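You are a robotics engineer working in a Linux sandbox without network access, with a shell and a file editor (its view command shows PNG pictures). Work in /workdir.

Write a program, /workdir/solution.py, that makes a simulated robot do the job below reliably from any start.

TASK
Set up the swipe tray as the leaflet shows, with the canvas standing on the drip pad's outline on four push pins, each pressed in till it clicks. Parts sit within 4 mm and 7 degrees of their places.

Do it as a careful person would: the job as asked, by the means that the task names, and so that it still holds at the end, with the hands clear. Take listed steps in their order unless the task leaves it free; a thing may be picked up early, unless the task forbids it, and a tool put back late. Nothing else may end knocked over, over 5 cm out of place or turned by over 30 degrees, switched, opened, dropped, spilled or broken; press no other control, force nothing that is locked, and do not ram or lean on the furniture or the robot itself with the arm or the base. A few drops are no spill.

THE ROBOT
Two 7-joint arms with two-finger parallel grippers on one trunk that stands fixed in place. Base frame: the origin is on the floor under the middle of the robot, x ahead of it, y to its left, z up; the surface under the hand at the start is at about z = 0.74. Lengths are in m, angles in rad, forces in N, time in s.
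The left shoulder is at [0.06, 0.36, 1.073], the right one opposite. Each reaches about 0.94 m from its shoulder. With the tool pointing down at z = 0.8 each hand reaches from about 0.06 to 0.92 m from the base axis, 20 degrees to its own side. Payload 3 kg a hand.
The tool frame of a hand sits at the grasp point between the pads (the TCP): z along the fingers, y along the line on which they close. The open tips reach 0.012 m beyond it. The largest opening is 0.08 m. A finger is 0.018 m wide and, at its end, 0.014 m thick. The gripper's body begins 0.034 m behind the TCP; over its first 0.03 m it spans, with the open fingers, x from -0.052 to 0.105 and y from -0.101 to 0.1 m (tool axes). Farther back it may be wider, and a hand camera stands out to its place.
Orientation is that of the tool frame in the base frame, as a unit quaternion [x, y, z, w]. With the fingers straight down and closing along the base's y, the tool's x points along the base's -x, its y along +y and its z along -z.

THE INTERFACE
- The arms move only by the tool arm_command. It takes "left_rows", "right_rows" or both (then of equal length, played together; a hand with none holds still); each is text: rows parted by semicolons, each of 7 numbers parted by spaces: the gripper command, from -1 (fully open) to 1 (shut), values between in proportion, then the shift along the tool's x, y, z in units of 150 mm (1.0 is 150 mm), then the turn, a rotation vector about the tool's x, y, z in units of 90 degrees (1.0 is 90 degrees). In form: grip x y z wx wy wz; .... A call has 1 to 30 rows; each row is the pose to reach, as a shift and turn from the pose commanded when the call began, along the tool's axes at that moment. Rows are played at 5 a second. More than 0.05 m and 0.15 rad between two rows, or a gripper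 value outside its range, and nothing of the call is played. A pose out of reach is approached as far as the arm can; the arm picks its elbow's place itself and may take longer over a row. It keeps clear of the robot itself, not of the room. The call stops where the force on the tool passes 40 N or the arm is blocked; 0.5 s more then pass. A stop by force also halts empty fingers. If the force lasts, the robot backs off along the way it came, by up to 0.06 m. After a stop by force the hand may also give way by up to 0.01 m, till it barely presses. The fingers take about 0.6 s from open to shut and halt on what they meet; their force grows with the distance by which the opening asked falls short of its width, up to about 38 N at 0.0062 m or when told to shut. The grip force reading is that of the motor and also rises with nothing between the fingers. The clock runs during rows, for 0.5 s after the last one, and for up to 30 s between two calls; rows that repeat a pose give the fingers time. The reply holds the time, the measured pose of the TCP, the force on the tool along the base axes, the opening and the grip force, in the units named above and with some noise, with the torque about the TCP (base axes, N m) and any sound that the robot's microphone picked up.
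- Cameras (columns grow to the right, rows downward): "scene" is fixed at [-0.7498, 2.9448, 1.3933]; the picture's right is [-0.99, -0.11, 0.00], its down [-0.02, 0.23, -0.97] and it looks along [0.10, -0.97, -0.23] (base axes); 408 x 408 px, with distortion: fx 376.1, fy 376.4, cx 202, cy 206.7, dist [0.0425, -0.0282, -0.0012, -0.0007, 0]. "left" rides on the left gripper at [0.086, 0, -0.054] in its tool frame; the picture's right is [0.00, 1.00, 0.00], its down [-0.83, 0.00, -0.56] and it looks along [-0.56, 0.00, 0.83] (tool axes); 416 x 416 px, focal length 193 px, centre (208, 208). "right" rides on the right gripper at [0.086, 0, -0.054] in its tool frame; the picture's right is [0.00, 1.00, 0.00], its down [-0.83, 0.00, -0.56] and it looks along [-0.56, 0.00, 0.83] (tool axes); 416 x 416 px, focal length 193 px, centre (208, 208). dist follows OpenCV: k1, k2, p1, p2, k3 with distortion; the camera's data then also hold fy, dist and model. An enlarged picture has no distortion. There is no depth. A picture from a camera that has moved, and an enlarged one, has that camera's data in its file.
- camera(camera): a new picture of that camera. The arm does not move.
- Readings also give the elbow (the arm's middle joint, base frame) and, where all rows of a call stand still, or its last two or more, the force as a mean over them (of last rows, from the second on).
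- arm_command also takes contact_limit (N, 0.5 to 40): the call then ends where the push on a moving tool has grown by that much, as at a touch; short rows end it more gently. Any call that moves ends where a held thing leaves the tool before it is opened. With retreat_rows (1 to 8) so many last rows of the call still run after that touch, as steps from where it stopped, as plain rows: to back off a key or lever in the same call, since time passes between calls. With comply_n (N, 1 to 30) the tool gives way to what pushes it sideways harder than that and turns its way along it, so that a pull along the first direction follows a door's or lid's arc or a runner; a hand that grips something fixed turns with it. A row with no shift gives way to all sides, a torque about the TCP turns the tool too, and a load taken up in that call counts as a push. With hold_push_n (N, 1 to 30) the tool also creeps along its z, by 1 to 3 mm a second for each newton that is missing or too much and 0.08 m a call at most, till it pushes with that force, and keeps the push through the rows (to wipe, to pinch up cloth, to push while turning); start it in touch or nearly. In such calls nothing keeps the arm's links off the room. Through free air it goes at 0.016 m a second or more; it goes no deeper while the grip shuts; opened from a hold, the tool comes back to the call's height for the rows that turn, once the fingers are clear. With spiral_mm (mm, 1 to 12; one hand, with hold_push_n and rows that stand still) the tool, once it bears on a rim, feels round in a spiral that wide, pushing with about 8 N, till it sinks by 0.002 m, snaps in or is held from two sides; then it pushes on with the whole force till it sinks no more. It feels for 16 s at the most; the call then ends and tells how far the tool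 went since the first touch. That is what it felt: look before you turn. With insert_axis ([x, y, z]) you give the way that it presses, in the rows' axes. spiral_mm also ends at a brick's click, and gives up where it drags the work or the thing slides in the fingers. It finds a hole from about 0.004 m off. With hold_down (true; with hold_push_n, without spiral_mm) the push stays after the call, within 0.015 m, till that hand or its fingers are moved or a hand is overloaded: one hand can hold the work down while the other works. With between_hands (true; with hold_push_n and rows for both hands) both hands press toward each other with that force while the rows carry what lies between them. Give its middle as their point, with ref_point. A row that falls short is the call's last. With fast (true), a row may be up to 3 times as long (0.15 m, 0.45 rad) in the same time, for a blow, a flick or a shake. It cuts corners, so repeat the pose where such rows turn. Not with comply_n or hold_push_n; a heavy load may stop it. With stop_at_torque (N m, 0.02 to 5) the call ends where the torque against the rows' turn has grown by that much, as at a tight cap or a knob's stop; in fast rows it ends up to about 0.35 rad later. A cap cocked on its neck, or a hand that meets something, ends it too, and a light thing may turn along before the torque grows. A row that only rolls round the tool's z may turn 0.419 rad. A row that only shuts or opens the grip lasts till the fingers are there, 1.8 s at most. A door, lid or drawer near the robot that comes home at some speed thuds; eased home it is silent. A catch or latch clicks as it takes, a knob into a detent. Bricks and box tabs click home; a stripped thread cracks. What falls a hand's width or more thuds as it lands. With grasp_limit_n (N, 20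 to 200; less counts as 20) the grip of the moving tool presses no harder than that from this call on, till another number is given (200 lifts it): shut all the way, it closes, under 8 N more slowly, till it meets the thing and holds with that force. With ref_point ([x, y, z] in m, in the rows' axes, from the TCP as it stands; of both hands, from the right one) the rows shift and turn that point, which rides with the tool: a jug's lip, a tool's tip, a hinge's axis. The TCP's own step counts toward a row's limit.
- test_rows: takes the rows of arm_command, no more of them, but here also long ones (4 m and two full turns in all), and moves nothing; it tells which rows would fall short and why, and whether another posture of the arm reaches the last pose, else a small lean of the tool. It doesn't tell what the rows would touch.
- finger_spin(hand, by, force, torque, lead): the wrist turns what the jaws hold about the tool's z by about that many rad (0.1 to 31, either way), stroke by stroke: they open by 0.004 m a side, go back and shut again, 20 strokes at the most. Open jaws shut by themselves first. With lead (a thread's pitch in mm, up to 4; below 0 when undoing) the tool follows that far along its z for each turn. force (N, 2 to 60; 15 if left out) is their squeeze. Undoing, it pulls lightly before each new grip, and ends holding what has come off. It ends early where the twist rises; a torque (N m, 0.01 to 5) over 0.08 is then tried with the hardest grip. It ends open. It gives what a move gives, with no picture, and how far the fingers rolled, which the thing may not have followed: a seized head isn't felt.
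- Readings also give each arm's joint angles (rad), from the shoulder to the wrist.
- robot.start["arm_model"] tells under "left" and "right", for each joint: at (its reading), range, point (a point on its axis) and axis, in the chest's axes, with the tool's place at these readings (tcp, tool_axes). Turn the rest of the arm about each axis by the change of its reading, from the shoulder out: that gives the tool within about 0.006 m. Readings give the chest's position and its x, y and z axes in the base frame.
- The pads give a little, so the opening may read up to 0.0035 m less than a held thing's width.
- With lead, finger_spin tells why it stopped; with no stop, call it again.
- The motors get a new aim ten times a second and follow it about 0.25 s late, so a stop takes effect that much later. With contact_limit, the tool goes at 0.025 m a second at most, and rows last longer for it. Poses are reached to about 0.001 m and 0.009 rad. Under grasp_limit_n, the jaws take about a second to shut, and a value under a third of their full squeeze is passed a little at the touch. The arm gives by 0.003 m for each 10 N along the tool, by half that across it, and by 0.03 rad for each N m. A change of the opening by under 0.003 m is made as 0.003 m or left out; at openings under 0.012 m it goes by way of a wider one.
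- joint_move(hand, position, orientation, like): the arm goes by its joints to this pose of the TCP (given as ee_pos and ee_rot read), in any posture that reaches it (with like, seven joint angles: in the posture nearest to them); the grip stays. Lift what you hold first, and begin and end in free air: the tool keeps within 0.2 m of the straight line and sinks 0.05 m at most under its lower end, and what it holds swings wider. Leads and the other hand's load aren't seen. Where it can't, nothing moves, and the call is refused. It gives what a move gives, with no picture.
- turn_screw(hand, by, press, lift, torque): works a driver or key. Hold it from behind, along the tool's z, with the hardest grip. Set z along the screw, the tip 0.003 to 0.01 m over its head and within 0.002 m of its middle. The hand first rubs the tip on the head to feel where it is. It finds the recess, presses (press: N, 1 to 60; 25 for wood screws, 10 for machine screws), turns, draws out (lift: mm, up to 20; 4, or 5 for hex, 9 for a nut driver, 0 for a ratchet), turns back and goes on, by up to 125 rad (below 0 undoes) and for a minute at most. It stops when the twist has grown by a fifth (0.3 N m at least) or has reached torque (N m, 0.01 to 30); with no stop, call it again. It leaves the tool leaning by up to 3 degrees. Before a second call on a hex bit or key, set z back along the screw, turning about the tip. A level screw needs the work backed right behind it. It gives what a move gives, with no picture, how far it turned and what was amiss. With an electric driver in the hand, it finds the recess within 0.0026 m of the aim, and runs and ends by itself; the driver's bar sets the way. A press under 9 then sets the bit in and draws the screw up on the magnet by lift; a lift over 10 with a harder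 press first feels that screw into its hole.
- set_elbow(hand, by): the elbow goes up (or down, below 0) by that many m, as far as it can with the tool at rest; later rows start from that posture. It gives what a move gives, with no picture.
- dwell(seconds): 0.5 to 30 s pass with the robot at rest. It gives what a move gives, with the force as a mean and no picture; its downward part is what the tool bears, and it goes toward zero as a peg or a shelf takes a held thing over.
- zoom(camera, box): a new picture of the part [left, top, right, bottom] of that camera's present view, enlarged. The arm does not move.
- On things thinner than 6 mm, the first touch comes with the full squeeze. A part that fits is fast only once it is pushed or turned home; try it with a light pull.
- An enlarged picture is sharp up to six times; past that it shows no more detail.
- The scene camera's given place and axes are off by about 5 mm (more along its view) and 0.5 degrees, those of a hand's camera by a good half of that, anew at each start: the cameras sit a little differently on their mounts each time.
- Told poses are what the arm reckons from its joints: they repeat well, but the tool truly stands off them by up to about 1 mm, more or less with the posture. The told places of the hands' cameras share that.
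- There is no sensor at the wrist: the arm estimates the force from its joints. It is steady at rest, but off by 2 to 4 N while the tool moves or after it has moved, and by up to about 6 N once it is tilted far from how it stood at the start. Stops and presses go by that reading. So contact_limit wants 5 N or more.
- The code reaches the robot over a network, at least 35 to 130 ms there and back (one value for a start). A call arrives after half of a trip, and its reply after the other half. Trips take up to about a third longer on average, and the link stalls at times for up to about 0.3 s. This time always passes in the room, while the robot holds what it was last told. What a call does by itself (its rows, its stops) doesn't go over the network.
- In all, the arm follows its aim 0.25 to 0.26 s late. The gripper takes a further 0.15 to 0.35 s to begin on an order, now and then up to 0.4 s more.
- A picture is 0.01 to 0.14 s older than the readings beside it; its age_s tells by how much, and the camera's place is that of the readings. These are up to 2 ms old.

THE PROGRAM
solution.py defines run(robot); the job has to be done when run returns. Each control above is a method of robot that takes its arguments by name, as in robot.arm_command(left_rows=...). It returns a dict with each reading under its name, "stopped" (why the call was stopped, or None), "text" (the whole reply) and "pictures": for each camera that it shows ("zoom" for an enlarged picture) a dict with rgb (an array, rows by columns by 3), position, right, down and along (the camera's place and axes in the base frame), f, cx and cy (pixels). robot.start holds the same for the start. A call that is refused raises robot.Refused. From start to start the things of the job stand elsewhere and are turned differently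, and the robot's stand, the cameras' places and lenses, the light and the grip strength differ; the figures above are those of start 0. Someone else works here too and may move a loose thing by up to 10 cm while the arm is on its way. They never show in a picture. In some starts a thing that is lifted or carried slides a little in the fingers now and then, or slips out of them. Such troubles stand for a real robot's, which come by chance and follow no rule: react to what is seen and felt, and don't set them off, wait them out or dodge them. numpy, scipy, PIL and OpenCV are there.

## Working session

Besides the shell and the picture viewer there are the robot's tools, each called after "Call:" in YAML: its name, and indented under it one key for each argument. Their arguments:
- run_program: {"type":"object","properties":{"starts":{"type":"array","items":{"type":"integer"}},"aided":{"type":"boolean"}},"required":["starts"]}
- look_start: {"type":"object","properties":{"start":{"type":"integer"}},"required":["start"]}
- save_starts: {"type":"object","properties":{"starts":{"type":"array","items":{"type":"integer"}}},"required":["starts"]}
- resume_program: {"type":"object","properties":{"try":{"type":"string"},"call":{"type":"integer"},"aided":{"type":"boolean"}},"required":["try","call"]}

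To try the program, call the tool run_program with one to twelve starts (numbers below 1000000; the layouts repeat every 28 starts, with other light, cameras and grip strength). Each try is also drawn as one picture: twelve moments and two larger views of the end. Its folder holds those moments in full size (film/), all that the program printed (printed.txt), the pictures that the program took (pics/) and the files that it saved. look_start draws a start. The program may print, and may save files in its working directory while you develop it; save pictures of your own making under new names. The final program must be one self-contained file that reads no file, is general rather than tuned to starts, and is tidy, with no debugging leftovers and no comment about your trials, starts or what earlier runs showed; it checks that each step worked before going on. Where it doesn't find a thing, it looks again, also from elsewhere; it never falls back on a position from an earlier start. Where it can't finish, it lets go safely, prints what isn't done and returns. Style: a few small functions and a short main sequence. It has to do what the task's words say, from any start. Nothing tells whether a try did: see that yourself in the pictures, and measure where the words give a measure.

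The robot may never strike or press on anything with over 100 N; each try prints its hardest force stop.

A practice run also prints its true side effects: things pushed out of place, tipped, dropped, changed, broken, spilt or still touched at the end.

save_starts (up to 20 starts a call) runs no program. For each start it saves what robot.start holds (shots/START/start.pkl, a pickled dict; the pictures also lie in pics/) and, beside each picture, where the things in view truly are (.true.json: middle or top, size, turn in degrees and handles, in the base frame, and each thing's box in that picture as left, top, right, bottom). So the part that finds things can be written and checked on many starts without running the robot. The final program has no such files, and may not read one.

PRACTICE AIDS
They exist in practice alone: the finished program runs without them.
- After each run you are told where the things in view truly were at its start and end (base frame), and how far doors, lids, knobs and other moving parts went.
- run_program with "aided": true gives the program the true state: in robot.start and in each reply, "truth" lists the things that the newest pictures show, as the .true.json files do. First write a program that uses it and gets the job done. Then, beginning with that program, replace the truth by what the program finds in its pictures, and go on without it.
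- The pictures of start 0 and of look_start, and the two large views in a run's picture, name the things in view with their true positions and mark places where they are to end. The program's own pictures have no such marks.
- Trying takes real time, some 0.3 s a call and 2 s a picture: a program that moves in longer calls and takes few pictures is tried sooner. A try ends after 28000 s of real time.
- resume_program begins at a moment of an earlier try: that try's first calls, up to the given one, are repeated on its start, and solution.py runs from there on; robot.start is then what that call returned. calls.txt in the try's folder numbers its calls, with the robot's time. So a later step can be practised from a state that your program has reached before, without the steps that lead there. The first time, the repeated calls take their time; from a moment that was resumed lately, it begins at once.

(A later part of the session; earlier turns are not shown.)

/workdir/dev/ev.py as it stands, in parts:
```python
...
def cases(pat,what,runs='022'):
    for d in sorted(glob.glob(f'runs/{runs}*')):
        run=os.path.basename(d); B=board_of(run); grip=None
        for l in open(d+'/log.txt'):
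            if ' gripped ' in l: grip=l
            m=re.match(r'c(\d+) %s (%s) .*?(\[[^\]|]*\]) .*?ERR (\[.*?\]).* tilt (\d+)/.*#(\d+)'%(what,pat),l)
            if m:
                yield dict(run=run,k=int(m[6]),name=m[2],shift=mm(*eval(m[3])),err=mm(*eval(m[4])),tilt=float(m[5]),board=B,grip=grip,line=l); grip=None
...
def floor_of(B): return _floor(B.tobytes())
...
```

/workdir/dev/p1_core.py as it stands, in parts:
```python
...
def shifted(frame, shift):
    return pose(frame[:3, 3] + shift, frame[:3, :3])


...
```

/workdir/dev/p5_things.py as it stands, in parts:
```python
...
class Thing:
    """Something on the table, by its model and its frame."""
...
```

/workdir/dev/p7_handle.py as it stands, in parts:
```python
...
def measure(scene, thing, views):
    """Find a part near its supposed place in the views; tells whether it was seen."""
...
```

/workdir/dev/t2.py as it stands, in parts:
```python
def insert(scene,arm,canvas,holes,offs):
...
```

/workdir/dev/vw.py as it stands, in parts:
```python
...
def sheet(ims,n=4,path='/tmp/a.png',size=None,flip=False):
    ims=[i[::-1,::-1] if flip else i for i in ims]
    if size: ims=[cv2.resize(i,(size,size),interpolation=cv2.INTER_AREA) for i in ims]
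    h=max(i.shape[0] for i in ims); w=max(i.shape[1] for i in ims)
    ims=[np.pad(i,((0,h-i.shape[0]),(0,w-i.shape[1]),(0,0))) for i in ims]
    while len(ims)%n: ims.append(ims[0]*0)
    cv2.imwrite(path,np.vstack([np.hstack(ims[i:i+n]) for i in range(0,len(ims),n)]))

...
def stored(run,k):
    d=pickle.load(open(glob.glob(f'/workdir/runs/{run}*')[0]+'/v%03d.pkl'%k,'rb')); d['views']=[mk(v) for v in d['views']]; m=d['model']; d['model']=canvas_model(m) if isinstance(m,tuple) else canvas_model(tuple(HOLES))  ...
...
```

```bash
cd /workdir && cat dev/p8_steps.py dev/p9_main.py dev/dbg.py dev/x_once.py dev/b.sh dev/rs.sh
```

```text
# ---------------------------------------------------------------- the pins

def lay_canvas(scene):
    """Have the canvas lie face down on the pad, which bears all its corners."""
    canvas = scene.find("canvas")
    seat = Seat(scene.board, canvas.model, turned(pose(mm(0, 0, 8.5)), (-90, 90)), lean=15)
    install(scene, canvas, seat, metres=0.012, degrees=8)
    return canvas


def push_till_click(arm, bottom):
    """Feel down toward a pose, push on until a click is heard or the force is high, then take the load off."""
    arm.clicked = False
    arm.move(bottom, step=0.002, contact_limit=12)
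    note('feel', arm.tool[:3, 3] - bottom[:3, 3], arm.force / 1000)
    for _ in range(14):
        if arm.clicked or abs(arm.force[2]) > 32 or arm.move(shifted(arm.tool, -0.0015 * Z)):
            break
        note('   push', arm.tool[2, 3], arm.force / 1000)
    for _ in range(3):
        if abs(arm.force[2]) > 5:
            arm.move(shifted(arm.tool, abs(arm.force[2]) * 0.00027 * Z))
    note('   eased', arm.tool[2, 3] - bottom[2, 3], arm.force / 1000, arm.clicked)
    return arm.clicked


def press_in(scene, arm, goal):
    """Press the held pin into its hole, trying round about if it does not sink; then it belongs to the canvas."""
    canvas = scene.focus = scene.find("canvas")
    mouth = goal @ pose(mm(0, 0, -11.5))
    view = arm.zoom(mouth[:3, 3], 0.03)
    view.hide(apply(arm.held.frame, PIN.hull))
    home = shifted(goal @ inverse(arm.hold), confirm(HOLE, mouth, view, 0.6))
    for aside in (np.zeros(3), *ring(0.0017, 0, 6)[0]):
        arm.move(shifted(home, aside + 0.014 * Z))
        if push_till_click(arm, shifted(home, aside)) or arm.tool[2, 3] < home[2, 3] + 0.005:
            break
        arm.move(shifted(arm.tool, 0.005 * Z))
    else:
        raise Trouble("the pin does not find its hole")
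    hole = min(HOLES, key=lambda hole: np.linalg.norm(apply(canvas.frame, mm(*hole, 20)) - goal[:3, 3]))
    if not arm.clicked:
        scene.unclicked.append(hole)
    scene.loose.remove(arm.held)
    scene.pinned = tuple(sorted((*scene.pinned, hole)))
    canvas.model = canvas_model(scene.pinned)


def press_home(scene, canvas, hole):
    """Press once more, with the shut fingers, on a pin that has not clicked."""
    arm, top = scene.left, apply(canvas.frame, mm(*hole, 31.5 + 11))
    arm.go(turned(pose(top + 0.02 * Z, DOWN), range(0, 360, 30)), scene.use(arm))
    arm.grip(0, grasp_limit_n=200)
    if push_till_click(arm, shifted(arm.tool, -0.02 * Z)) or arm.tool[2, 3] < top[2] + 0.001:
        scene.unclicked.remove(hole)
    arm.reach(shifted(arm.tool, 0.05 * Z))


def pin_canvas(scene):
    """Press pins into the canvas until each corner has one that has clicked."""
    for _ in range(2 * len(HOLES)):
        canvas = lay_canvas(scene)
        if scene.unclicked:
            press_home(scene, canvas, scene.unclicked[0])
        elif len(scene.pinned) < len(HOLES):
            seats = [pose(mm(*hole, 20)) for hole in HOLES if hole not in scene.pinned]
            pin = min(scene.named("pin") or [scene.find("pin")], key=lambda pin: (near(pin.frame, scene.awkward), pin.tilt))
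            install(scene, pin, Seat(canvas, PIN, seats, lean=13, put=press_in))
        else:
            return
    raise Trouble("a pin does not click")


# ---------------------------------------------------------------- turning the canvas over
# All these frames and moves are in the board's frame.

CANVAS_PLACES = turned(pose(mm(0, 0, 31.5), DOWN), (-90, 90))
THICKNESS_GRIP = pose(mm(35.5, -95.5, 31.5), np.column_stack([-X, Z, Y]))
TO_HANDOVER = pose(mm(0, 0, 220), turn(Y, 145)) @ pose(mm(0, 0, -31.5))


def tipped(degrees):
    """The move that tips the standing canvas up about the far rim of its +y pins."""
    pivot = mm(0, 97.5, 1.15)
    return pose(pivot * [1, 1, 0], turn(X, -degrees)) @ pose(-pivot)


def spatula_path():
    """Poses that lower the tipped canvas on the lower finger of the open hand and draw that out from under it."""
    path = []
    for degrees, pitch, along in np.linspace((15.8, 25, -3.5), (-0.5, 45, 6), 24):
        edge = apply(tipped(degrees), mm(35.5, -101.5, 23))
        axes = turn(X, -pitch) @ THICKNESS_GRIP[:3, :3]
        path.append(pose(edge - axes @ mm(0, -40, along), axes))
    return np.array(path + [shifted(path[-1], mm(0, -8 * k, 6 * k)) for k in (0.5, 1, 2, 3)])


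def nearest(frames, frame):
    return min(frames, key=lambda other: angle(other[:3, 0], frame[:3, 0]))


def hand_over(scene, canvas):
    """The left hand lifts the canvas, and the right one takes it across its thickness."""
    left, right, board = scene.left, scene.right, scene.board.frame
    seat = Seat(scene.board, canvas.model, nearest(TO_HANDOVER @ CANVAS_PLACES, inverse(board) @ canvas.frame))
    far_bar = apply(inverse(board) @ canvas.frame, canvas.model.grasps[:, :3, 3])[:, 1] > 0.06
    cost, *grasp = plan(scene, scene.use(left), left, canvas, seat, far_bar)
    if not np.isfinite(cost):
        raise Trouble("the canvas cannot be handed over")
    pick(scene, left, canvas, *grasp)
    goal = seat.goals[0]
    left.go([goal @ inverse(left.hold)], scene.ground())
    weigh_up(left, oversee(scene, left))
    take = canvas.frame @ inverse(goal) @ board @ TO_HANDOVER @ THICKNESS_GRIP
    right.grip(0.08)
    right.go([take @ pose(mm(0, 0, -80))], scene.floor(scene.loose + scene.set))
    right.reach(take, contact_limit=10)
    right.grip(0, grasp_limit_n=200)
    note('taken', right.width, left.force / 1000, right.force / 1000, right.posture / 1000)
    if not 0.012 < right.width < 0.02:
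        right.grip(0.08)
        right.move(right.tool @ pose(mm(0, 0, -80)))
        raise Trouble("the right hand missed the canvas")
    right.take(canvas, canvas.frame)
    left.held = None
    left.grip(0.045)
    left.reach(left.tool @ pose(mm(0, 0, -60)))


def stand_up(scene, canvas):
    """Roll the canvas face up in the right hand and let it down onto its pins."""
    right = scene.right
    for doubted in (False, True):
        right.go([scene.board.frame @ pose(mm(0, 0, 160)) @ THICKNESS_GRIP], scene.use(right))
        views = oversee(scene, right)
        if views or doubted:
            break
        follow_board(scene)
    weigh_up(right, views)
    board = scene.board.frame
    place = nearest(CANVAS_PLACES, inverse(board) @ canvas.frame)
    start = tipped(25) @ place @ inverse(right.hold)
    start[0, 3] = max(start[0, 3], THICKNESS_GRIP[0, 3])
    start, path = board @ start, board @ pose((start - THICKNESS_GRIP)[0, 3] * X) @ spatula_path()
    right.reach(shifted(start, 0.04 * Z))
    note('tipped', start, inverse(board @ tipped(25) @ THICKNESS_GRIP) @ start)
    right.move(start, step=0.004)
    note('feet', right.force / 1000)
    right.held, canvas.frame = None, board @ place
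    right.play([right.tool] * 12, np.linspace(0.019, 0.08, 12).tolist())
    for part in (path[:12], path[12:24], path[24:]):
        stopped = right.play(part)
        note('spatula', stopped, right.force / 1000, right.tool[:3, 3] - part[-1][:3, 3])
    right.reach(shifted(right.tool, 0.1 * Z))


def nudge(scene, canvas, goal):
    """Push the side of the standing canvas that sticks out most back to its line, with both open fingers."""
    sides = [goal @ pose(mm(0, 0, -1.5), turn(Z, yaw)) @ pose(mm(half, 0, 0))
             for yaw, half in ((0, 101.5), (90, 76), (180, 101.5), (270, 76))]
    outs = [apply(inverse(side) @ canvas.frame @ inverse(goal) @ side, mm((0, -50, 0), (0, 50, 0)))[:, 0].max()
            for side in sides]
    side, out = sides[np.argmax(outs)], max(outs)
    across = apply(inverse(side), canvas.place)[1]
    tools = np.array([side @ pose((out + 0.019, across, 0), turn(Z, yaw)) for yaw in (0, 180)])
    ground = scene.ground()
    for arm in scene.arms:
        costs, postures, _ = appraise(arm, ground, tools, 0.08)
        if np.isfinite(costs.min()):
            tool, way = tools[costs.argmin()], -side[:3, 0]
            arm.travel(shifted(tool, 0.05 * Z), postures[costs.argmin()], scene.use(arm))
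            arm.grip(0.08)
            arm.reach(tool, contact_limit=10)
            arm.move(shifted(tool, (out + 0.01) * way), step=0.003, contact_limit=10)
            arm.move(shifted(arm.tool, -0.006 * way))
            canvas.frame = shifted(canvas.frame, 0.7 * out * way)
            return arm.reach(shifted(arm.tool, 0.05 * Z))
    raise Trouble("the canvas cannot be pushed to its place")


def stand_canvas(scene):
    """Have the canvas stand face up on the pad's outline."""
    canvas = scene.find("canvas")
    if scene.holder(canvas) is not scene.right and canvas.tilt < 90:
        hand_over(scene, lay_canvas(scene))
    if scene.holder(canvas):
        stand_up(scene, canvas)
    seat = Seat(scene.board, canvas.model, CANVAS_PLACES)
    for pushes in range(10):
        views = [scene.mask(view) for view in inspect(scene, canvas)]
        frame, agreement = fit(BOARD, scene.board.frame, views, (3, 2, 1.5), LEVEL)
        note('outline', frame, agreement, frame[:3, 3] - scene.board.place, views=views, model=BOARD)
        if seat.bears(canvas, 0.0018 + 0.0002 * pushes, 2):
            return scene.finish(canvas)
        nudge(scene, canvas, nearest(seat.goals, canvas.frame))
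    raise Trouble("the canvas does not come to its place")


# ---------------------------------------------------------------- the whole job

SEATS = {**{f"{colour} pot": [pose(mm(*well, TRAY_FLOOR + 22.5))] for colour, well in WELLS.items()},
         "card": turned(pose(mm(*SLOT, TRAY_FLOOR + 37.6)), (-90, 90)), "stylus": [pose(mm(*TUBE, TRAY_FLOOR + 65))]}


def put_in(scene, name):
    """Have a pot, the card or the stylus sit in its place on the tray."""
    thing = scene.find(name)
    install(scene, thing, Seat(scene.board, thing.model, SEATS[name]))
    scene.finish(thing)


def regroup(scene, thorough):
    """After a mishap: lift the hands, look anew for the part in question or else for all, and free the hands."""
    for arm in scene.arms:
        if arm.held and arm.width < 0.002:
            scene.focus, arm.held = arm.held, None
        if not arm.held and arm.opening < 0.002:
            arm.grip(min(arm.width + 0.012, 0.08))
        if arm.tool[2, 3] < scene.at(0, 0, 130)[2]:
            arm.move(shifted(arm.tool, 0.06 * Z))
    scene.clutter = 0.13
    follow_board(scene)
    for thing in [scene.focus, *scene.loose * thorough]:
        scene.lose(thing)
    survey(scene)
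    for arm in scene.arms:
        if arm.held and arm.held.name != "canvas":
            lay_off(scene, arm)


def get_ready(scene):
    scene.board.frame = spot_board(scene)
    find_leaflets(scene)
    scene.board.frame = midway(*[calibrate(scene, arm) for arm in scene.arms])
    find_leaflets(scene)
    survey(scene)




def persist(scene, step, *arguments):
    """Do a step, starting afresh after each mishap; tells whether it was done."""
    for attempt in range(7):
        try:
            if attempt and step is not get_ready:
                regroup(scene, thorough=attempt % 3 == 0)
            note('STEP', step.__name__, *arguments, attempt, time.process_time())
            step(scene, *arguments)
            return True
        except (Trouble, scene.left.robot.Refused) as trouble:
            note('TROUBLE', trouble)
            print(f"Trying again: {trouble}.")
    return False


def run(robot):
    robot = Counted(robot)
    scene = Scene(robot)
    steps = [(get_ready,), (pin_canvas,), (stand_canvas,), *[(put_in, name) for name in SEATS]]
    for step in steps:
        if not persist(scene, *step):
            break
    for arm in scene.arms:
        try:
            scene.park(arm)
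        except Trouble:
            pass


# ---- debugging aids
import pickle, time
np.set_printoptions(precision=4, suppress=True, linewidth=200)
LOG = open('log.txt', 'w')
STORE = []
CALLS = [0]
TRUE = []
def against(name, *frames):
    if not TRUE or not TRUE[0]: return ''
    key = name.replace(' pot', ' paint pot'); c = [t for t in TRUE[0] if key in t['name'] and 'holder' not in t['name']]
    if not c: return 'unseen'
    mid = lambda f: apply(f, [0, 0, -0.005 * (name == 'pin')])
    TRUE[1:] = [frames]
    t = min(c, key=lambda t: np.linalg.norm(np.array(t['centre']) - mid(frames[0])))
    return 'ERR ' + ' '.join(str(np.round((mid(f) - t['centre']) * 1000, 1).tolist()) for f in frames) + ' tilt %s/' % t.get('tilt') + '/'.join('%.1f' % angle(f[:3, 2], Z) for f in frames)
def note(*args, views=(), model=None, frame=None, truth=None):
    if truth: args = (*args, against(*truth))
    out = []
    for a in args:
        if isinstance(a, np.ndarray) and a.shape == (4, 4):
            if frame is None: frame = a
            out.append('[%.1f %.1f %.1f | tilt %.1f dir %.1f yaw %.1f]' % (*(a[:3, 3] * 1000), angle(a[:3, 2], Z), np.degrees(np.arctan2(a[1, 2], a[0, 2])), heading(a)))
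        elif isinstance(a, np.ndarray): out.append(str(np.round(a * 1000, 1).tolist()))
        elif isinstance(a, float): out.append('%.4g' % a)
        else: out.append(str(a))
    tag = ''
    if views:
        tag = '#%d' % len(STORE)
        name = [k for k, v in {**globals(), **POTS}.items() if v is model and v is not None] or ([tuple(tuple(np.round(s.at[:2] * 1000, 1).tolist()) for s in model.solids[1:])] if model else [])
        STORE.append(dict(truth=TRUE[:1], frames=truth[1:] if truth else None, args=out, frame=frame, model=name[0] if name else None, views=[dict(vars(v), rgb=np.clip(v.rgb, 0, 255).astype(np.uint8), blurred={}, screen=None) for v in views]))
        pickle.dump(STORE[-1], open('v%03d.pkl' % (len(STORE) - 1), 'wb')); STORE[-1] = None
    print('c%d' % CALLS[0], *out, tag, file=LOG, flush=True)
class Counted:
    def __init__(self, robot): self.robot = robot; self.start = robot.start; self.Refused = robot.Refused; self.TRUTH = [robot.start.get('truth')]
    def __getattr__(self, name):
        def call(**k):
            CALLS[0] += 1
            try: r = getattr(self.robot, name)(**k)
            except self.Refused as e:
                note('   REFUSED', name, str(e)[:200]); raise
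            if r.get('truth') and r.get('pictures'): TRUE[:] = [r['truth']]
            extra = [l for l in r['text'].split('\n') if l and l != 'taken' and 'cx and cy' not in l and not l.startswith(('stops so', 'left', 'right', 'chest', 'time', 'pictures'))]
            if extra: note('   ', name, [e[:70] for e in extra])
            return r
        return call

def save_state(scene):
    things = scene.loose + scene.set
    state = dict(board=scene.board.frame, leaflets=[t.frame for t in scene.leaflets], loose=[(t.name, t.frame) for t in scene.loose], set=[(t.name, t.frame) for t in scene.set],
                 plain={k: getattr(scene, k) for k in ('pinned', 'unclicked', 'empty', 'spurned', 'awkward', 'zones', 'clutter')},
                 arms=[dict({k: v for k, v in vars(a).items() if k not in ('robot', 'chain', 'held')}, chain=vars(a.chain), held=things.index(a.held) if a.held in things else None) for a in scene.arms])
    pickle.dump(state, open('s%04d.pkl' % CALLS[0], 'wb'))
def load_state(robot, state):
    scene = Scene.__new__(Scene); vars(scene).update(state['plain']); scene.focus = None; vars(scene).setdefault('awkward', [])
    model = lambda n: {**POTS, 'card': CARD, 'stylus': STYLUS, 'pin': PIN}.get(n) or canvas_model(scene.pinned)
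    scene.board = Thing('board', BOARD, state['board']); scene.leaflets = [Thing('leaflet', LEAFLET, f) for f in state['leaflets']]
    scene.loose, scene.set = [[Thing(n, model(n), f) for n, f in state[k]] for k in ('loose', 'set')]
    arms = []
    for d in state['arms']:
        a = Arm.__new__(Arm); vars(a).update(d); a.robot = robot; a.chain = Chain.__new__(Chain); vars(a.chain).update(d['chain'])
        a.held = None if d['held'] is None else (scene.loose + scene.set)[d['held']]; arms.append(a)
    scene.arms = scene.left, scene.right = arms
    return scene

def persist(scene, step, *arguments):
    for attempt in range(TRIES):
        try:
            if attempt and step is not get_ready:
                regroup(scene, thorough=attempt % 3 == 0)
            note('STEP', step.__name__, *arguments, attempt, time.process_time())
            save_state(scene)
            step(scene, *arguments)
            return True
        except (Trouble, scene.left.robot.Refused) as trouble:
            import traceback
            note('TROUBLE', trouble, ' < '.join('%s:%d' % (f.name, f.lineno) for f in traceback.extract_tb(trouble.__traceback__)[::-1]))
    return False
TRIES = 4
#!/bin/sh
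cd /workdir; cat dev/p[0-9]*.py dev/dbg.py "$@" > solution.py; python3 -m py_compile solution.py
#!/bin/sh
# rs.sh RUN CALL 'python statements using scene' : build a solution that resumes from a saved state
cd /workdir; python3 - "$@" <<'P'
import sys,glob,base64
run,call,code=sys.argv[1:4]
b=base64.b64encode(open(glob.glob(f'runs/{run}*')[0]+'/s%04d.pkl'%int(call),'rb').read())
open('/tmp/x_resume.py','w').write(f'''
def run(robot):
    import base64
    robot = Counted(robot); CALLS[0] = {call}
    scene = load_state(robot, pickle.loads(base64.b64decode({b!r})))
'''+''.join('    '+l+'\n' for l in code.split('\n')))
P
dev/b.sh dev/x_once.py /tmp/x_resume.py
```

```bash
cd /workdir && cat dev/ev.py dev/vw.py dev/lg.py dev/ed.py /tmp/ei.py; cat dev/mock.py
```

```text
"""evaluation cases from aided runs"""
from dev.vw import *
import re
def board_of(run):
    for l in open(f'runs/{run}/log.txt'):
        if (m:=re.match(r'c\d+ survey \S+ \[(\S+) (\S+) (\S+) .* yaw (\S+)\]',l)): return pose(mm(*map(float,m.groups()[:3])),turn(Z,float(m[4])))
def cases(pat,what,runs='022'):
    for d in sorted(glob.glob(f'runs/{runs}*')):
        run=os.path.basename(d); B=board_of(run); grip=None
        for l in open(d+'/log.txt'):
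            if ' gripped ' in l: grip=l
            m=re.match(r'c(\d+) %s (%s) .*?(\[[^\]|]*\]) .*?ERR (\[.*?\]).* tilt (\d+)/.*#(\d+)'%(what,pat),l)
            if m:
                yield dict(run=run,k=int(m[6]),name=m[2],shift=mm(*eval(m[3])),err=mm(*eval(m[4])),tilt=float(m[5]),board=B,grip=grip,line=l); grip=None
@functools.cache
def _floor(b): 
    B=np.frombuffer(b).reshape(4,4); return Ground([Thing('b',BOARD,B)],B[2,3]+TABLE/1000)
def floor_of(B): return _floor(B.tobytes())
def mid(name,f): return apply(f,[0,0,-0.005*(name=='pin')])
def true_of(c,d): return (d['frame'][:3,3] if c['run']<'023' else mid(c['name'],d['frame']))-c['err']
import sys,glob,json,pickle,os,time
for _f in sorted(glob.glob('/workdir/dev/p[0-9]*.py')): exec(compile(open(_f).read(),_f,'exec'))
np.set_printoptions(precision=4,suppress=True,linewidth=200)
def mk(d):
    v=View.__new__(View); v.trust=10; v.screen=None; v.__dict__.update(d); v.rgb=v.rgb.astype(np.float32); v.blurred={}; v.free=d.get('free',np.ones(v.rgb.shape[:2],np.uint8)); return v
def load(path,mount=np.eye(4)):
    c=json.load(open(path[:-4]+'.json')); c['rgb']=cv2.imread(path)[:,:,::-1].copy(); return View(c,mount)
def rect(v,O,ex,ey,xr,yr,res,grid=0.01):
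    xs=np.arange(xr[0],xr[1],res); ys=np.arange(yr[0],yr[1],res)
    P=np.array(O)+xs[None,:,None]*np.array(ex)+ys[:,None,None]*np.array(ey)
    uv=v.pixels(P).astype(np.float32)
    im=cv2.remap(np.ascontiguousarray(v.rgb[:,:,::-1]).astype(np.uint8),uv[...,0],uv[...,1],cv2.INTER_CUBIC)
    if grid:
        o=im.copy()
        for k in range(int(np.ceil(xr[0]/grid)),int(np.floor(xr[1]/grid))+1):
            x=int(round((k*grid-xr[0])/res)); cv2.line(o,(x,0),(x,len(ys)),(0,0,255) if k%5==0 else (255,255,0),1); cv2.putText(im,'%g'%round(k*grid*1000),(x+1,10),0,0.3,(255,0,255))
        for k in range(int(np.ceil(yr[0]/grid)),int(np.floor(yr[1]/grid))+1):
            y=int(round((k*grid-yr[0])/res)); cv2.line(o,(0,y),(len(xs),y),(0,0,255) if k%5==0 else (255,255,0),1); cv2.putText(im,'%g'%round(k*grid*1000),(0,y-1),0,0.3,(255,0,255))
        im=cv2.addWeighted(im,0.8,o,0.2,0)
    return im
def bgr(v): return np.ascontiguousarray(v.rgb[:,:,::-1]).astype(np.uint8)
def dots(im,uv,col=(0,0,255),k=1):
    for u,v in np.asarray(uv).reshape(-1,2):
        u,v=int(round((u+.5)*k-.5)),int(round((v+.5)*k-.5))
        if 0<=u<im.shape[1] and 0<=v<im.shape[0]: im[v,u]=col
    return im
def sheet(ims,n=4,path='/tmp/a.png',size=None,flip=False):
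    ims=[i[::-1,::-1] if flip else i for i in ims]
    if size: ims=[cv2.resize(i,(size,size),interpolation=cv2.INTER_AREA) for i in ims]
    h=max(i.shape[0] for i in ims); w=max(i.shape[1] for i in ims)
    ims=[np.pad(i,((0,h-i.shape[0]),(0,w-i.shape[1]),(0,0))) for i in ims]
    while len(ims)%n: ims.append(ims[0]*0)
    cv2.imwrite(path,np.vstack([np.hstack(ims[i:i+n]) for i in range(0,len(ims),n)]))

def draw(v,model,frame,im=None,col=(0,0,255),k=1):
    im=cv2.resize(bgr(v),None,fx=k,fy=k) if im is None else im
    for i,(p,n,c,w) in enumerate(model.edges(frame,v,True)): dots(im,v.pixels(p),col if i==0 else (255,0,255),k)
    return im
def big(v,m,f,k=2,half=None,fine=True):
    im=cv2.resize(bgr(v),None,fx=k,fy=k,interpolation=cv2.INTER_CUBIC)
    for i,(pp,n,cu,w) in enumerate(m.edges(f,v,fine)):
        for u in np.clip((v.pixels(pp)+.5)*k-.5,-9999,9999): cv2.circle(im,tuple(np.round(u).astype(int).tolist()),1,(0,0,255) if i==0 else (255,0,255),-1 if k>2 else 1)
    if half:
        c=np.clip((v.pixels(f[:3,3])*k).astype(int),half,int(416*k)-half); im=im[c[1]-half:c[1]+half,c[0]-half:c[0]+half]
    return im
def note(*a,**k): pass
def stored(run,k):
    d=pickle.load(open(glob.glob(f'/workdir/runs/{run}*')[0]+'/v%03d.pkl'%k,'rb')); d['views']=[mk(v) for v in d['views']]; m=d['model']; d['model']=canvas_model(m) if isinstance(m,tuple) else canvas_model(tuple(HOLES)) if m is None and 'canvas' in d['args'] else {**globals(),**POTS}.get(m) if m and m[0]!='_' else None; return d
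def show(run,ks,n=5,size=380):
    ims=[]
    for k in ks:
        d=stored(run,k)
        for v in d['views']:
            im=(big(v,d['model'],d['frame'],2) if d['model'] else cv2.resize(bgr(v),None,fx=2,fy=2))
            im=im[::-1,::-1].copy(); cv2.putText(im,'%d %s'%(k,d['args'][0]),(8,40),0,1.3,(0,255,255),3); ims.append(im)
    sheet(ims,n,size=size)
import sys,glob,re
# usage: lg.py RUN [regex] [from] [to]
for d in sorted(glob.glob(f'/workdir/runs/{sys.argv[1]}*')):
    pat=sys.argv[2] if len(sys.argv)>2 else 'STEP|TROUBLE|REFUSED|plan.*[0-9]$|eased'
    a,b=(int(sys.argv[3]) if len(sys.argv)>3 else 0),(int(sys.argv[4]) if len(sys.argv)>4 else 99999)
    print('==',d.split('/')[-1])
    for l in open(d+'/log.txt'):
        m=re.match(r'c(\d+)',l)
        if m and a<=int(m[1])<=b and re.search(pat,l):
            l=l.rstrip().replace('| tilt ','t').replace(' dir ',' d').replace(' yaw ',' y').replace(', ',' ')
            l=re.sub(r' t0\.[0-4] d\S+',' t0',l); l=re.sub(r'([dy]-?\d+)\.\d',r'\1',l) if 'canvas' not in l and 'b' not in l[:12] else l
            print(l[:230])
def sub(path, a, b, new):
    path='/workdir/dev/'+path; s=open(path).read(); i=s.index(a); j=s.index(b,i) if b else len(s); open(path,'w').write(s[:i]+new+s[j:])
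def rep(path, a, new):
    path='/workdir/dev/'+path; s=open(path).read(); assert a in s, a; open(path,'w').write(s.replace(a,new))
import sys; sys.path.insert(0,'/workdir')
from dev.ev import *
import dev.vw as W, multiprocessing as mp
pat=sys.argv[1]; runs=sys.argv[2] if len(sys.argv)>2 else '022'
if len(sys.argv)>3: exec(sys.argv[3],vars(W))
def one(c):
    d=stored(c['run'],c['k']); T=true_of(c,d); model=d['model']; f=d['frame']
    prior=d['frames'][1] if d.get('frames') else shifted(f,-c['shift'])
    if np.linalg.norm(mid(c['name'],prior)-T)>0.03: return None
    for v in d['views']: v.screen=floor_of(c['board'])
    th=W.Thing(c['name'],model,prior); out=[]; W.note=lambda *a,**k: out.append(a)
    class S:
        def floor(s,*a): return floor_of(c['board'])
        standing=lambda s:[]
    t0=time.process_time(); W.measure(S(),th,d['views']); g,a=out[0][2:4]
    ang=lambda f: angle(f[:3,2],Z)-c['tilt']
    e=lambda f: np.linalg.norm(mid(c['name'],f)-T)*1000
    return c['run'][4:],c['k'],c['name'],c['tilt'],float(d['args'][3]),e(f),ang(f),a,e(g),ang(g),time.process_time()-t0
if __name__=='__main__':
    R=[r for r in mp.Pool(2).map(one,list(cases(pat,'inspect',runs)),1) if r]
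    for r in R:
        if max(r[5],r[8])>2.2 or max(abs(r[6]),abs(r[9]))>3.5 or min(r[4],r[7])<0.52: print('%s #%d %s t%d | old %.2f %.1f %+.1f | new %.2f %.1f %+.1f  %.1fs'%r)
    A=np.array([r[4:] for r in R]); print(len(R),'median',np.round(np.median(np.abs(A),0),2))
"""Kinematic stand-in for the robot: tests planning only."""
from dev.vw import *
import dev.vw as W
L=pickle.load(open('dev/layouts.pkl','rb'))
LOG=[]
def note(*a,**k): LOG.append(a)
W.note=note
class Rb:
    class Refused(Exception): pass
def setp(arm,q):
    arm.posture=q; arm.tool=arm.chain.forward(q[None])[0][0]
    if arm.held: arm.held.frame=arm.tool@arm.hold
def play(self,poses,openings=None,**o):
    for p in poses:
        q,ok=self.chain.solve(p[None],[self.posture],steps=12); setp(self,q[0])
    if openings is not None: self.opening=self.width=openings[-1]
    STAT['calls']+=1
Arm.play=play
def swing(self,goal,posture): setp(self,posture); STAT['calls']+=1
Arm.swing=swing
class V:
    def hide(self,*a): pass
    hide_hand=hide
Arm.zoom=lambda *a:V(); Arm.look=Arm.zoom
STAT={'calls':0}
def make(n,seed=0):
    rng=np.random.default_rng(seed*100+n)
    r=Rb(); r.start=pickle.load(open(f'shots/{n}/start.pkl','rb')); S=Scene(r)
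    tr,fr=L[n]; T={}
    for t in tr: T[t['name']]=t
    tray=T['swipe tray']['centre']; S.board.frame=pose([tray[0]-0.043,tray[1],0.7528])
    lf=T.get('swipe tray leaflet',dict(centre=[tray[0]+0.34,tray[1]-0.02],yaw=-90))
    S.leaflets=[Thing('l',LEAFLET,pose([*lf['centre'][:2],0.74],turn(Z,lf['yaw']+90))@pose(mm(55,0,0))),Thing('m',LEAFLET,pose(S.at(599,522,TABLE)))]
    c=T['small blank canvas']
    things=[Thing('canvas',canvas_model(()),pose(c['centre'],turn(Z,c['yaw'])))]+[Thing('pin',PIN,f) for f in fr]
    for name,m in POTS.items():
        t=T.get(name.replace(' ',' paint '))
        if t: things.append(Thing(name,m,pose(t['centre'],turn(Z,rng.uniform(0,360))@turn(Y,80 if t['tilt']>45 else 0))))
    things+=[Thing('card',CARD,S.board.frame@CARD.perches[0]),Thing('stylus',STYLUS,S.board.frame@STYLUS.perches[0])]
    return S,things

# ---- perception stubs and a whole dry run
def dry(n,verbose=False):
    S,things=make(n); truth={id(t):t.frame.copy() for t in things}
    W.spot_board=lambda scene:(W.glance(scene,scene.left,scene.at(50,0),0.35,0.5,(0,5)),scene.board.frame)[1]
    def leaf(scene): W.glance(scene,scene.left,scene.at(380,200,80),1,0.56,(0,35)); scene.clutter=0.13
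    W.find_leaflets=leaf
    def cal(scene,arm):
        for d,by,lean in ((0.36,0,0),(0.3,-70,38),(0.3,50,33)): W.glance(scene,arm,scene.board.place,0.15,d,(by,lean))
        arm.go([pose(scene.at(0,0,160),turn(Y,40)@DOWN)],scene.floor()); return scene.board.frame
    W.calibrate=cal
    def sv(scene):
        for z in (300,-300,0):
            for sp in W.STANDPOINTS: W.glance(scene,scene.right if z<0 else scene.left,scene.at(75,z),0.3,0.46,sp)
        [W.glance(scene, arm, scene.at(50, 0), 0.2, 0.36, (-45, 25)) for arm in scene.arms]
        scene.loose+=things; scene.clutter=0
    W.survey=sv
    W.measure=lambda *a:True; W.confirm=lambda *a:np.zeros(3); W.oversee=lambda *a:[1]; W.weigh_up=lambda *a:False
    W.fit=lambda m,f,*a:(f,1)
    def ptc(arm,b): arm.move(b); arm.clicked=True; return True
    W.push_till_click=ptc
    if not hasattr(W,'_pick'): W._pick=W.pick
    def pk(scene,arm,thing,tool,posture,width,room):
        arm.want=width-0.001; STAT['picks'].append(thing.name[:3]+arm.side[0]+str(room)); W._pick(scene,arm,thing,tool,posture,width,room); arm.want=0.016
    W.pick=pk
    def grip(self,opening,**o): self.opening=opening; self.width=opening or getattr(self,'want',0.016); return self.width
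    Arm.grip=grip
    STAT.update(calls=0,picks=[]); t0=time.process_time(); out='ok'
    import traceback
    try:
        W.get_ready(S); W.pin_canvas(S); W.stand_canvas(S)
        c=S.find('canvas'); f=c.frame
        for k,(dx,dy) in enumerate(((5,0),(-5,0),(0,5),(0,-5))):
            c.frame=shifted(f,mm(dx,dy,0)); W.nudge(S,c,f)
        c.frame=f
        for name in SEATS:
            if S.named(name): W.put_in(S,name)
        for a in S.arms: S.park(a)
    except Trouble as e:
        out='FAIL %s '%e+' < '.join('%s:%d'%(f.name,f.lineno) for f in traceback.extract_tb(e.__traceback__)[::-1][:6])
    print(n,out,STAT['calls'],'%.0fs'%(time.process_time()-t0),' '.join(STAT['picks']),flush=True); return S
```

```bash
cd /workdir && time python3 /tmp/ei.py 'card|stylus|\w+ pot' 2>&1 | tail -20; time python3 /tmp/ei.py 'pin|canvas' 2>&1 | tail -30
```

```text
start0 #105 yellow pot t80 | old 0.48 1.9 -1.4 | new 0.48 0.6 +0.7  2.2s
start0 #114 card t4 | old 0.51 2.3 +2.8 | new 0.58 13.1 +20.3  1.2s
start1 #103 white pot t0 | old 0.67 1.0 +0.3 | new 0.38 3.2 +3.3  1.4s
start1 #114 navy pot t0 | old 0.31 8.7 +84.8 | new 0.58 1.1 +0.1  1.9s
start1 #117 navy pot t0 | old 0.41 3.0 +4.0 | new 0.59 1.6 +0.4  1.7s
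start1 #123 navy pot t0 | old 0.29 29.8 +78.2 | new 0.34 37.1 +72.8  1.5s
start1 #131 navy pot t0 | old 0.33 8.9 +171.8 | new 0.62 1.5 +0.4  1.5s
start4 #112 card t1 | old 0.51 2.1 +1.0 | new 0.50 2.0 +0.2  1.0s
start4 #116 card t1 | old 0.55 1.9 +0.2 | new 0.53 2.2 +0.4  1.0s
43 median [0.71 1.22 0.3  0.63 1.19 0.28 1.5 ]
start0 #71 canvas t180 | old 0.78 2.4 -0.3 | new 0.78 2.4 -0.3  5.3s
start0 #73 canvas t180 | old 0.87 2.3 -0.1 | new 0.87 2.3 -0.1  4.4s
start1 #10 pin t0 | old 0.71 2.8 +3.6 | new 0.70 7.7 +38.8  1.4s
start1 #11 pin t180 | old 0.73 11.8 -0.5 | new 0.73 13.6 -1.6  1.4s
start1 #15 canvas t0 | old 0.58 3.1 +1.2 | new 0.59 0.9 +1.0  2.2s
start1 #21 canvas t0 | old 0.58 7.9 +0.5 | new 0.66 1.0 +0.4  2.4s
start2 #10 pin t94 | old 0.71 14.5 -2.2 | new 0.73 7.5 -2.2  1.7s
start4 #74 canvas t180 | old 0.78 2.4 -0.4 | new 0.78 2.4 -0.4  4.5s
110 median [0.69 0.9  0.4  0.69 0.9  0.3  1.43]
real	0m35.067s
user	1m8.423s
sys	0m0.255s

real	2m6.387s
user	4m9.173s
sys	0m0.499s
```

```bash
cd /workdir && cat > /tmp/sh.py <<'E'
import sys; sys.path.insert(0,'/workdir')
from dev.ev import *
import dev.vw as W
ims=[]
for run,k in [('022_start0',114),('022_start1',103),('022_start1',10),('022_start2',10)]:
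    run=[os.path.basename(p) for p in glob.glob('runs/022*') if p.endswith(run.split('_')[1])][0]
    d=stored(run,k); c=[c for c in cases('.*?','inspect') if c['run']==run and c['k']==k][0]
    f=d['frame']; prior=shifted(f,-c['shift'])
    for v in d['views']: v.screen=floor_of(c['board'])
    th=W.Thing(c['name'],d['model'],prior); out=[]; W.note=lambda *a,**k: out.append(a)
    class S: pass
    W.measure(S(),th,d['views']); g=out[0][2]
    for v in d['views']:
        ims.append(big(v,d['model'],f,2)[::-1,::-1]); ims.append(big(v,d['model'],g,2)[::-1,::-1])
sheet(ims,4,size=400)
E
python3 /tmp/sh.py; ls runs | tail -8
```

```text
021_start1
021_start2
022_start0
022_start1
022_start2
022_start3
022_start4
022_start5
```

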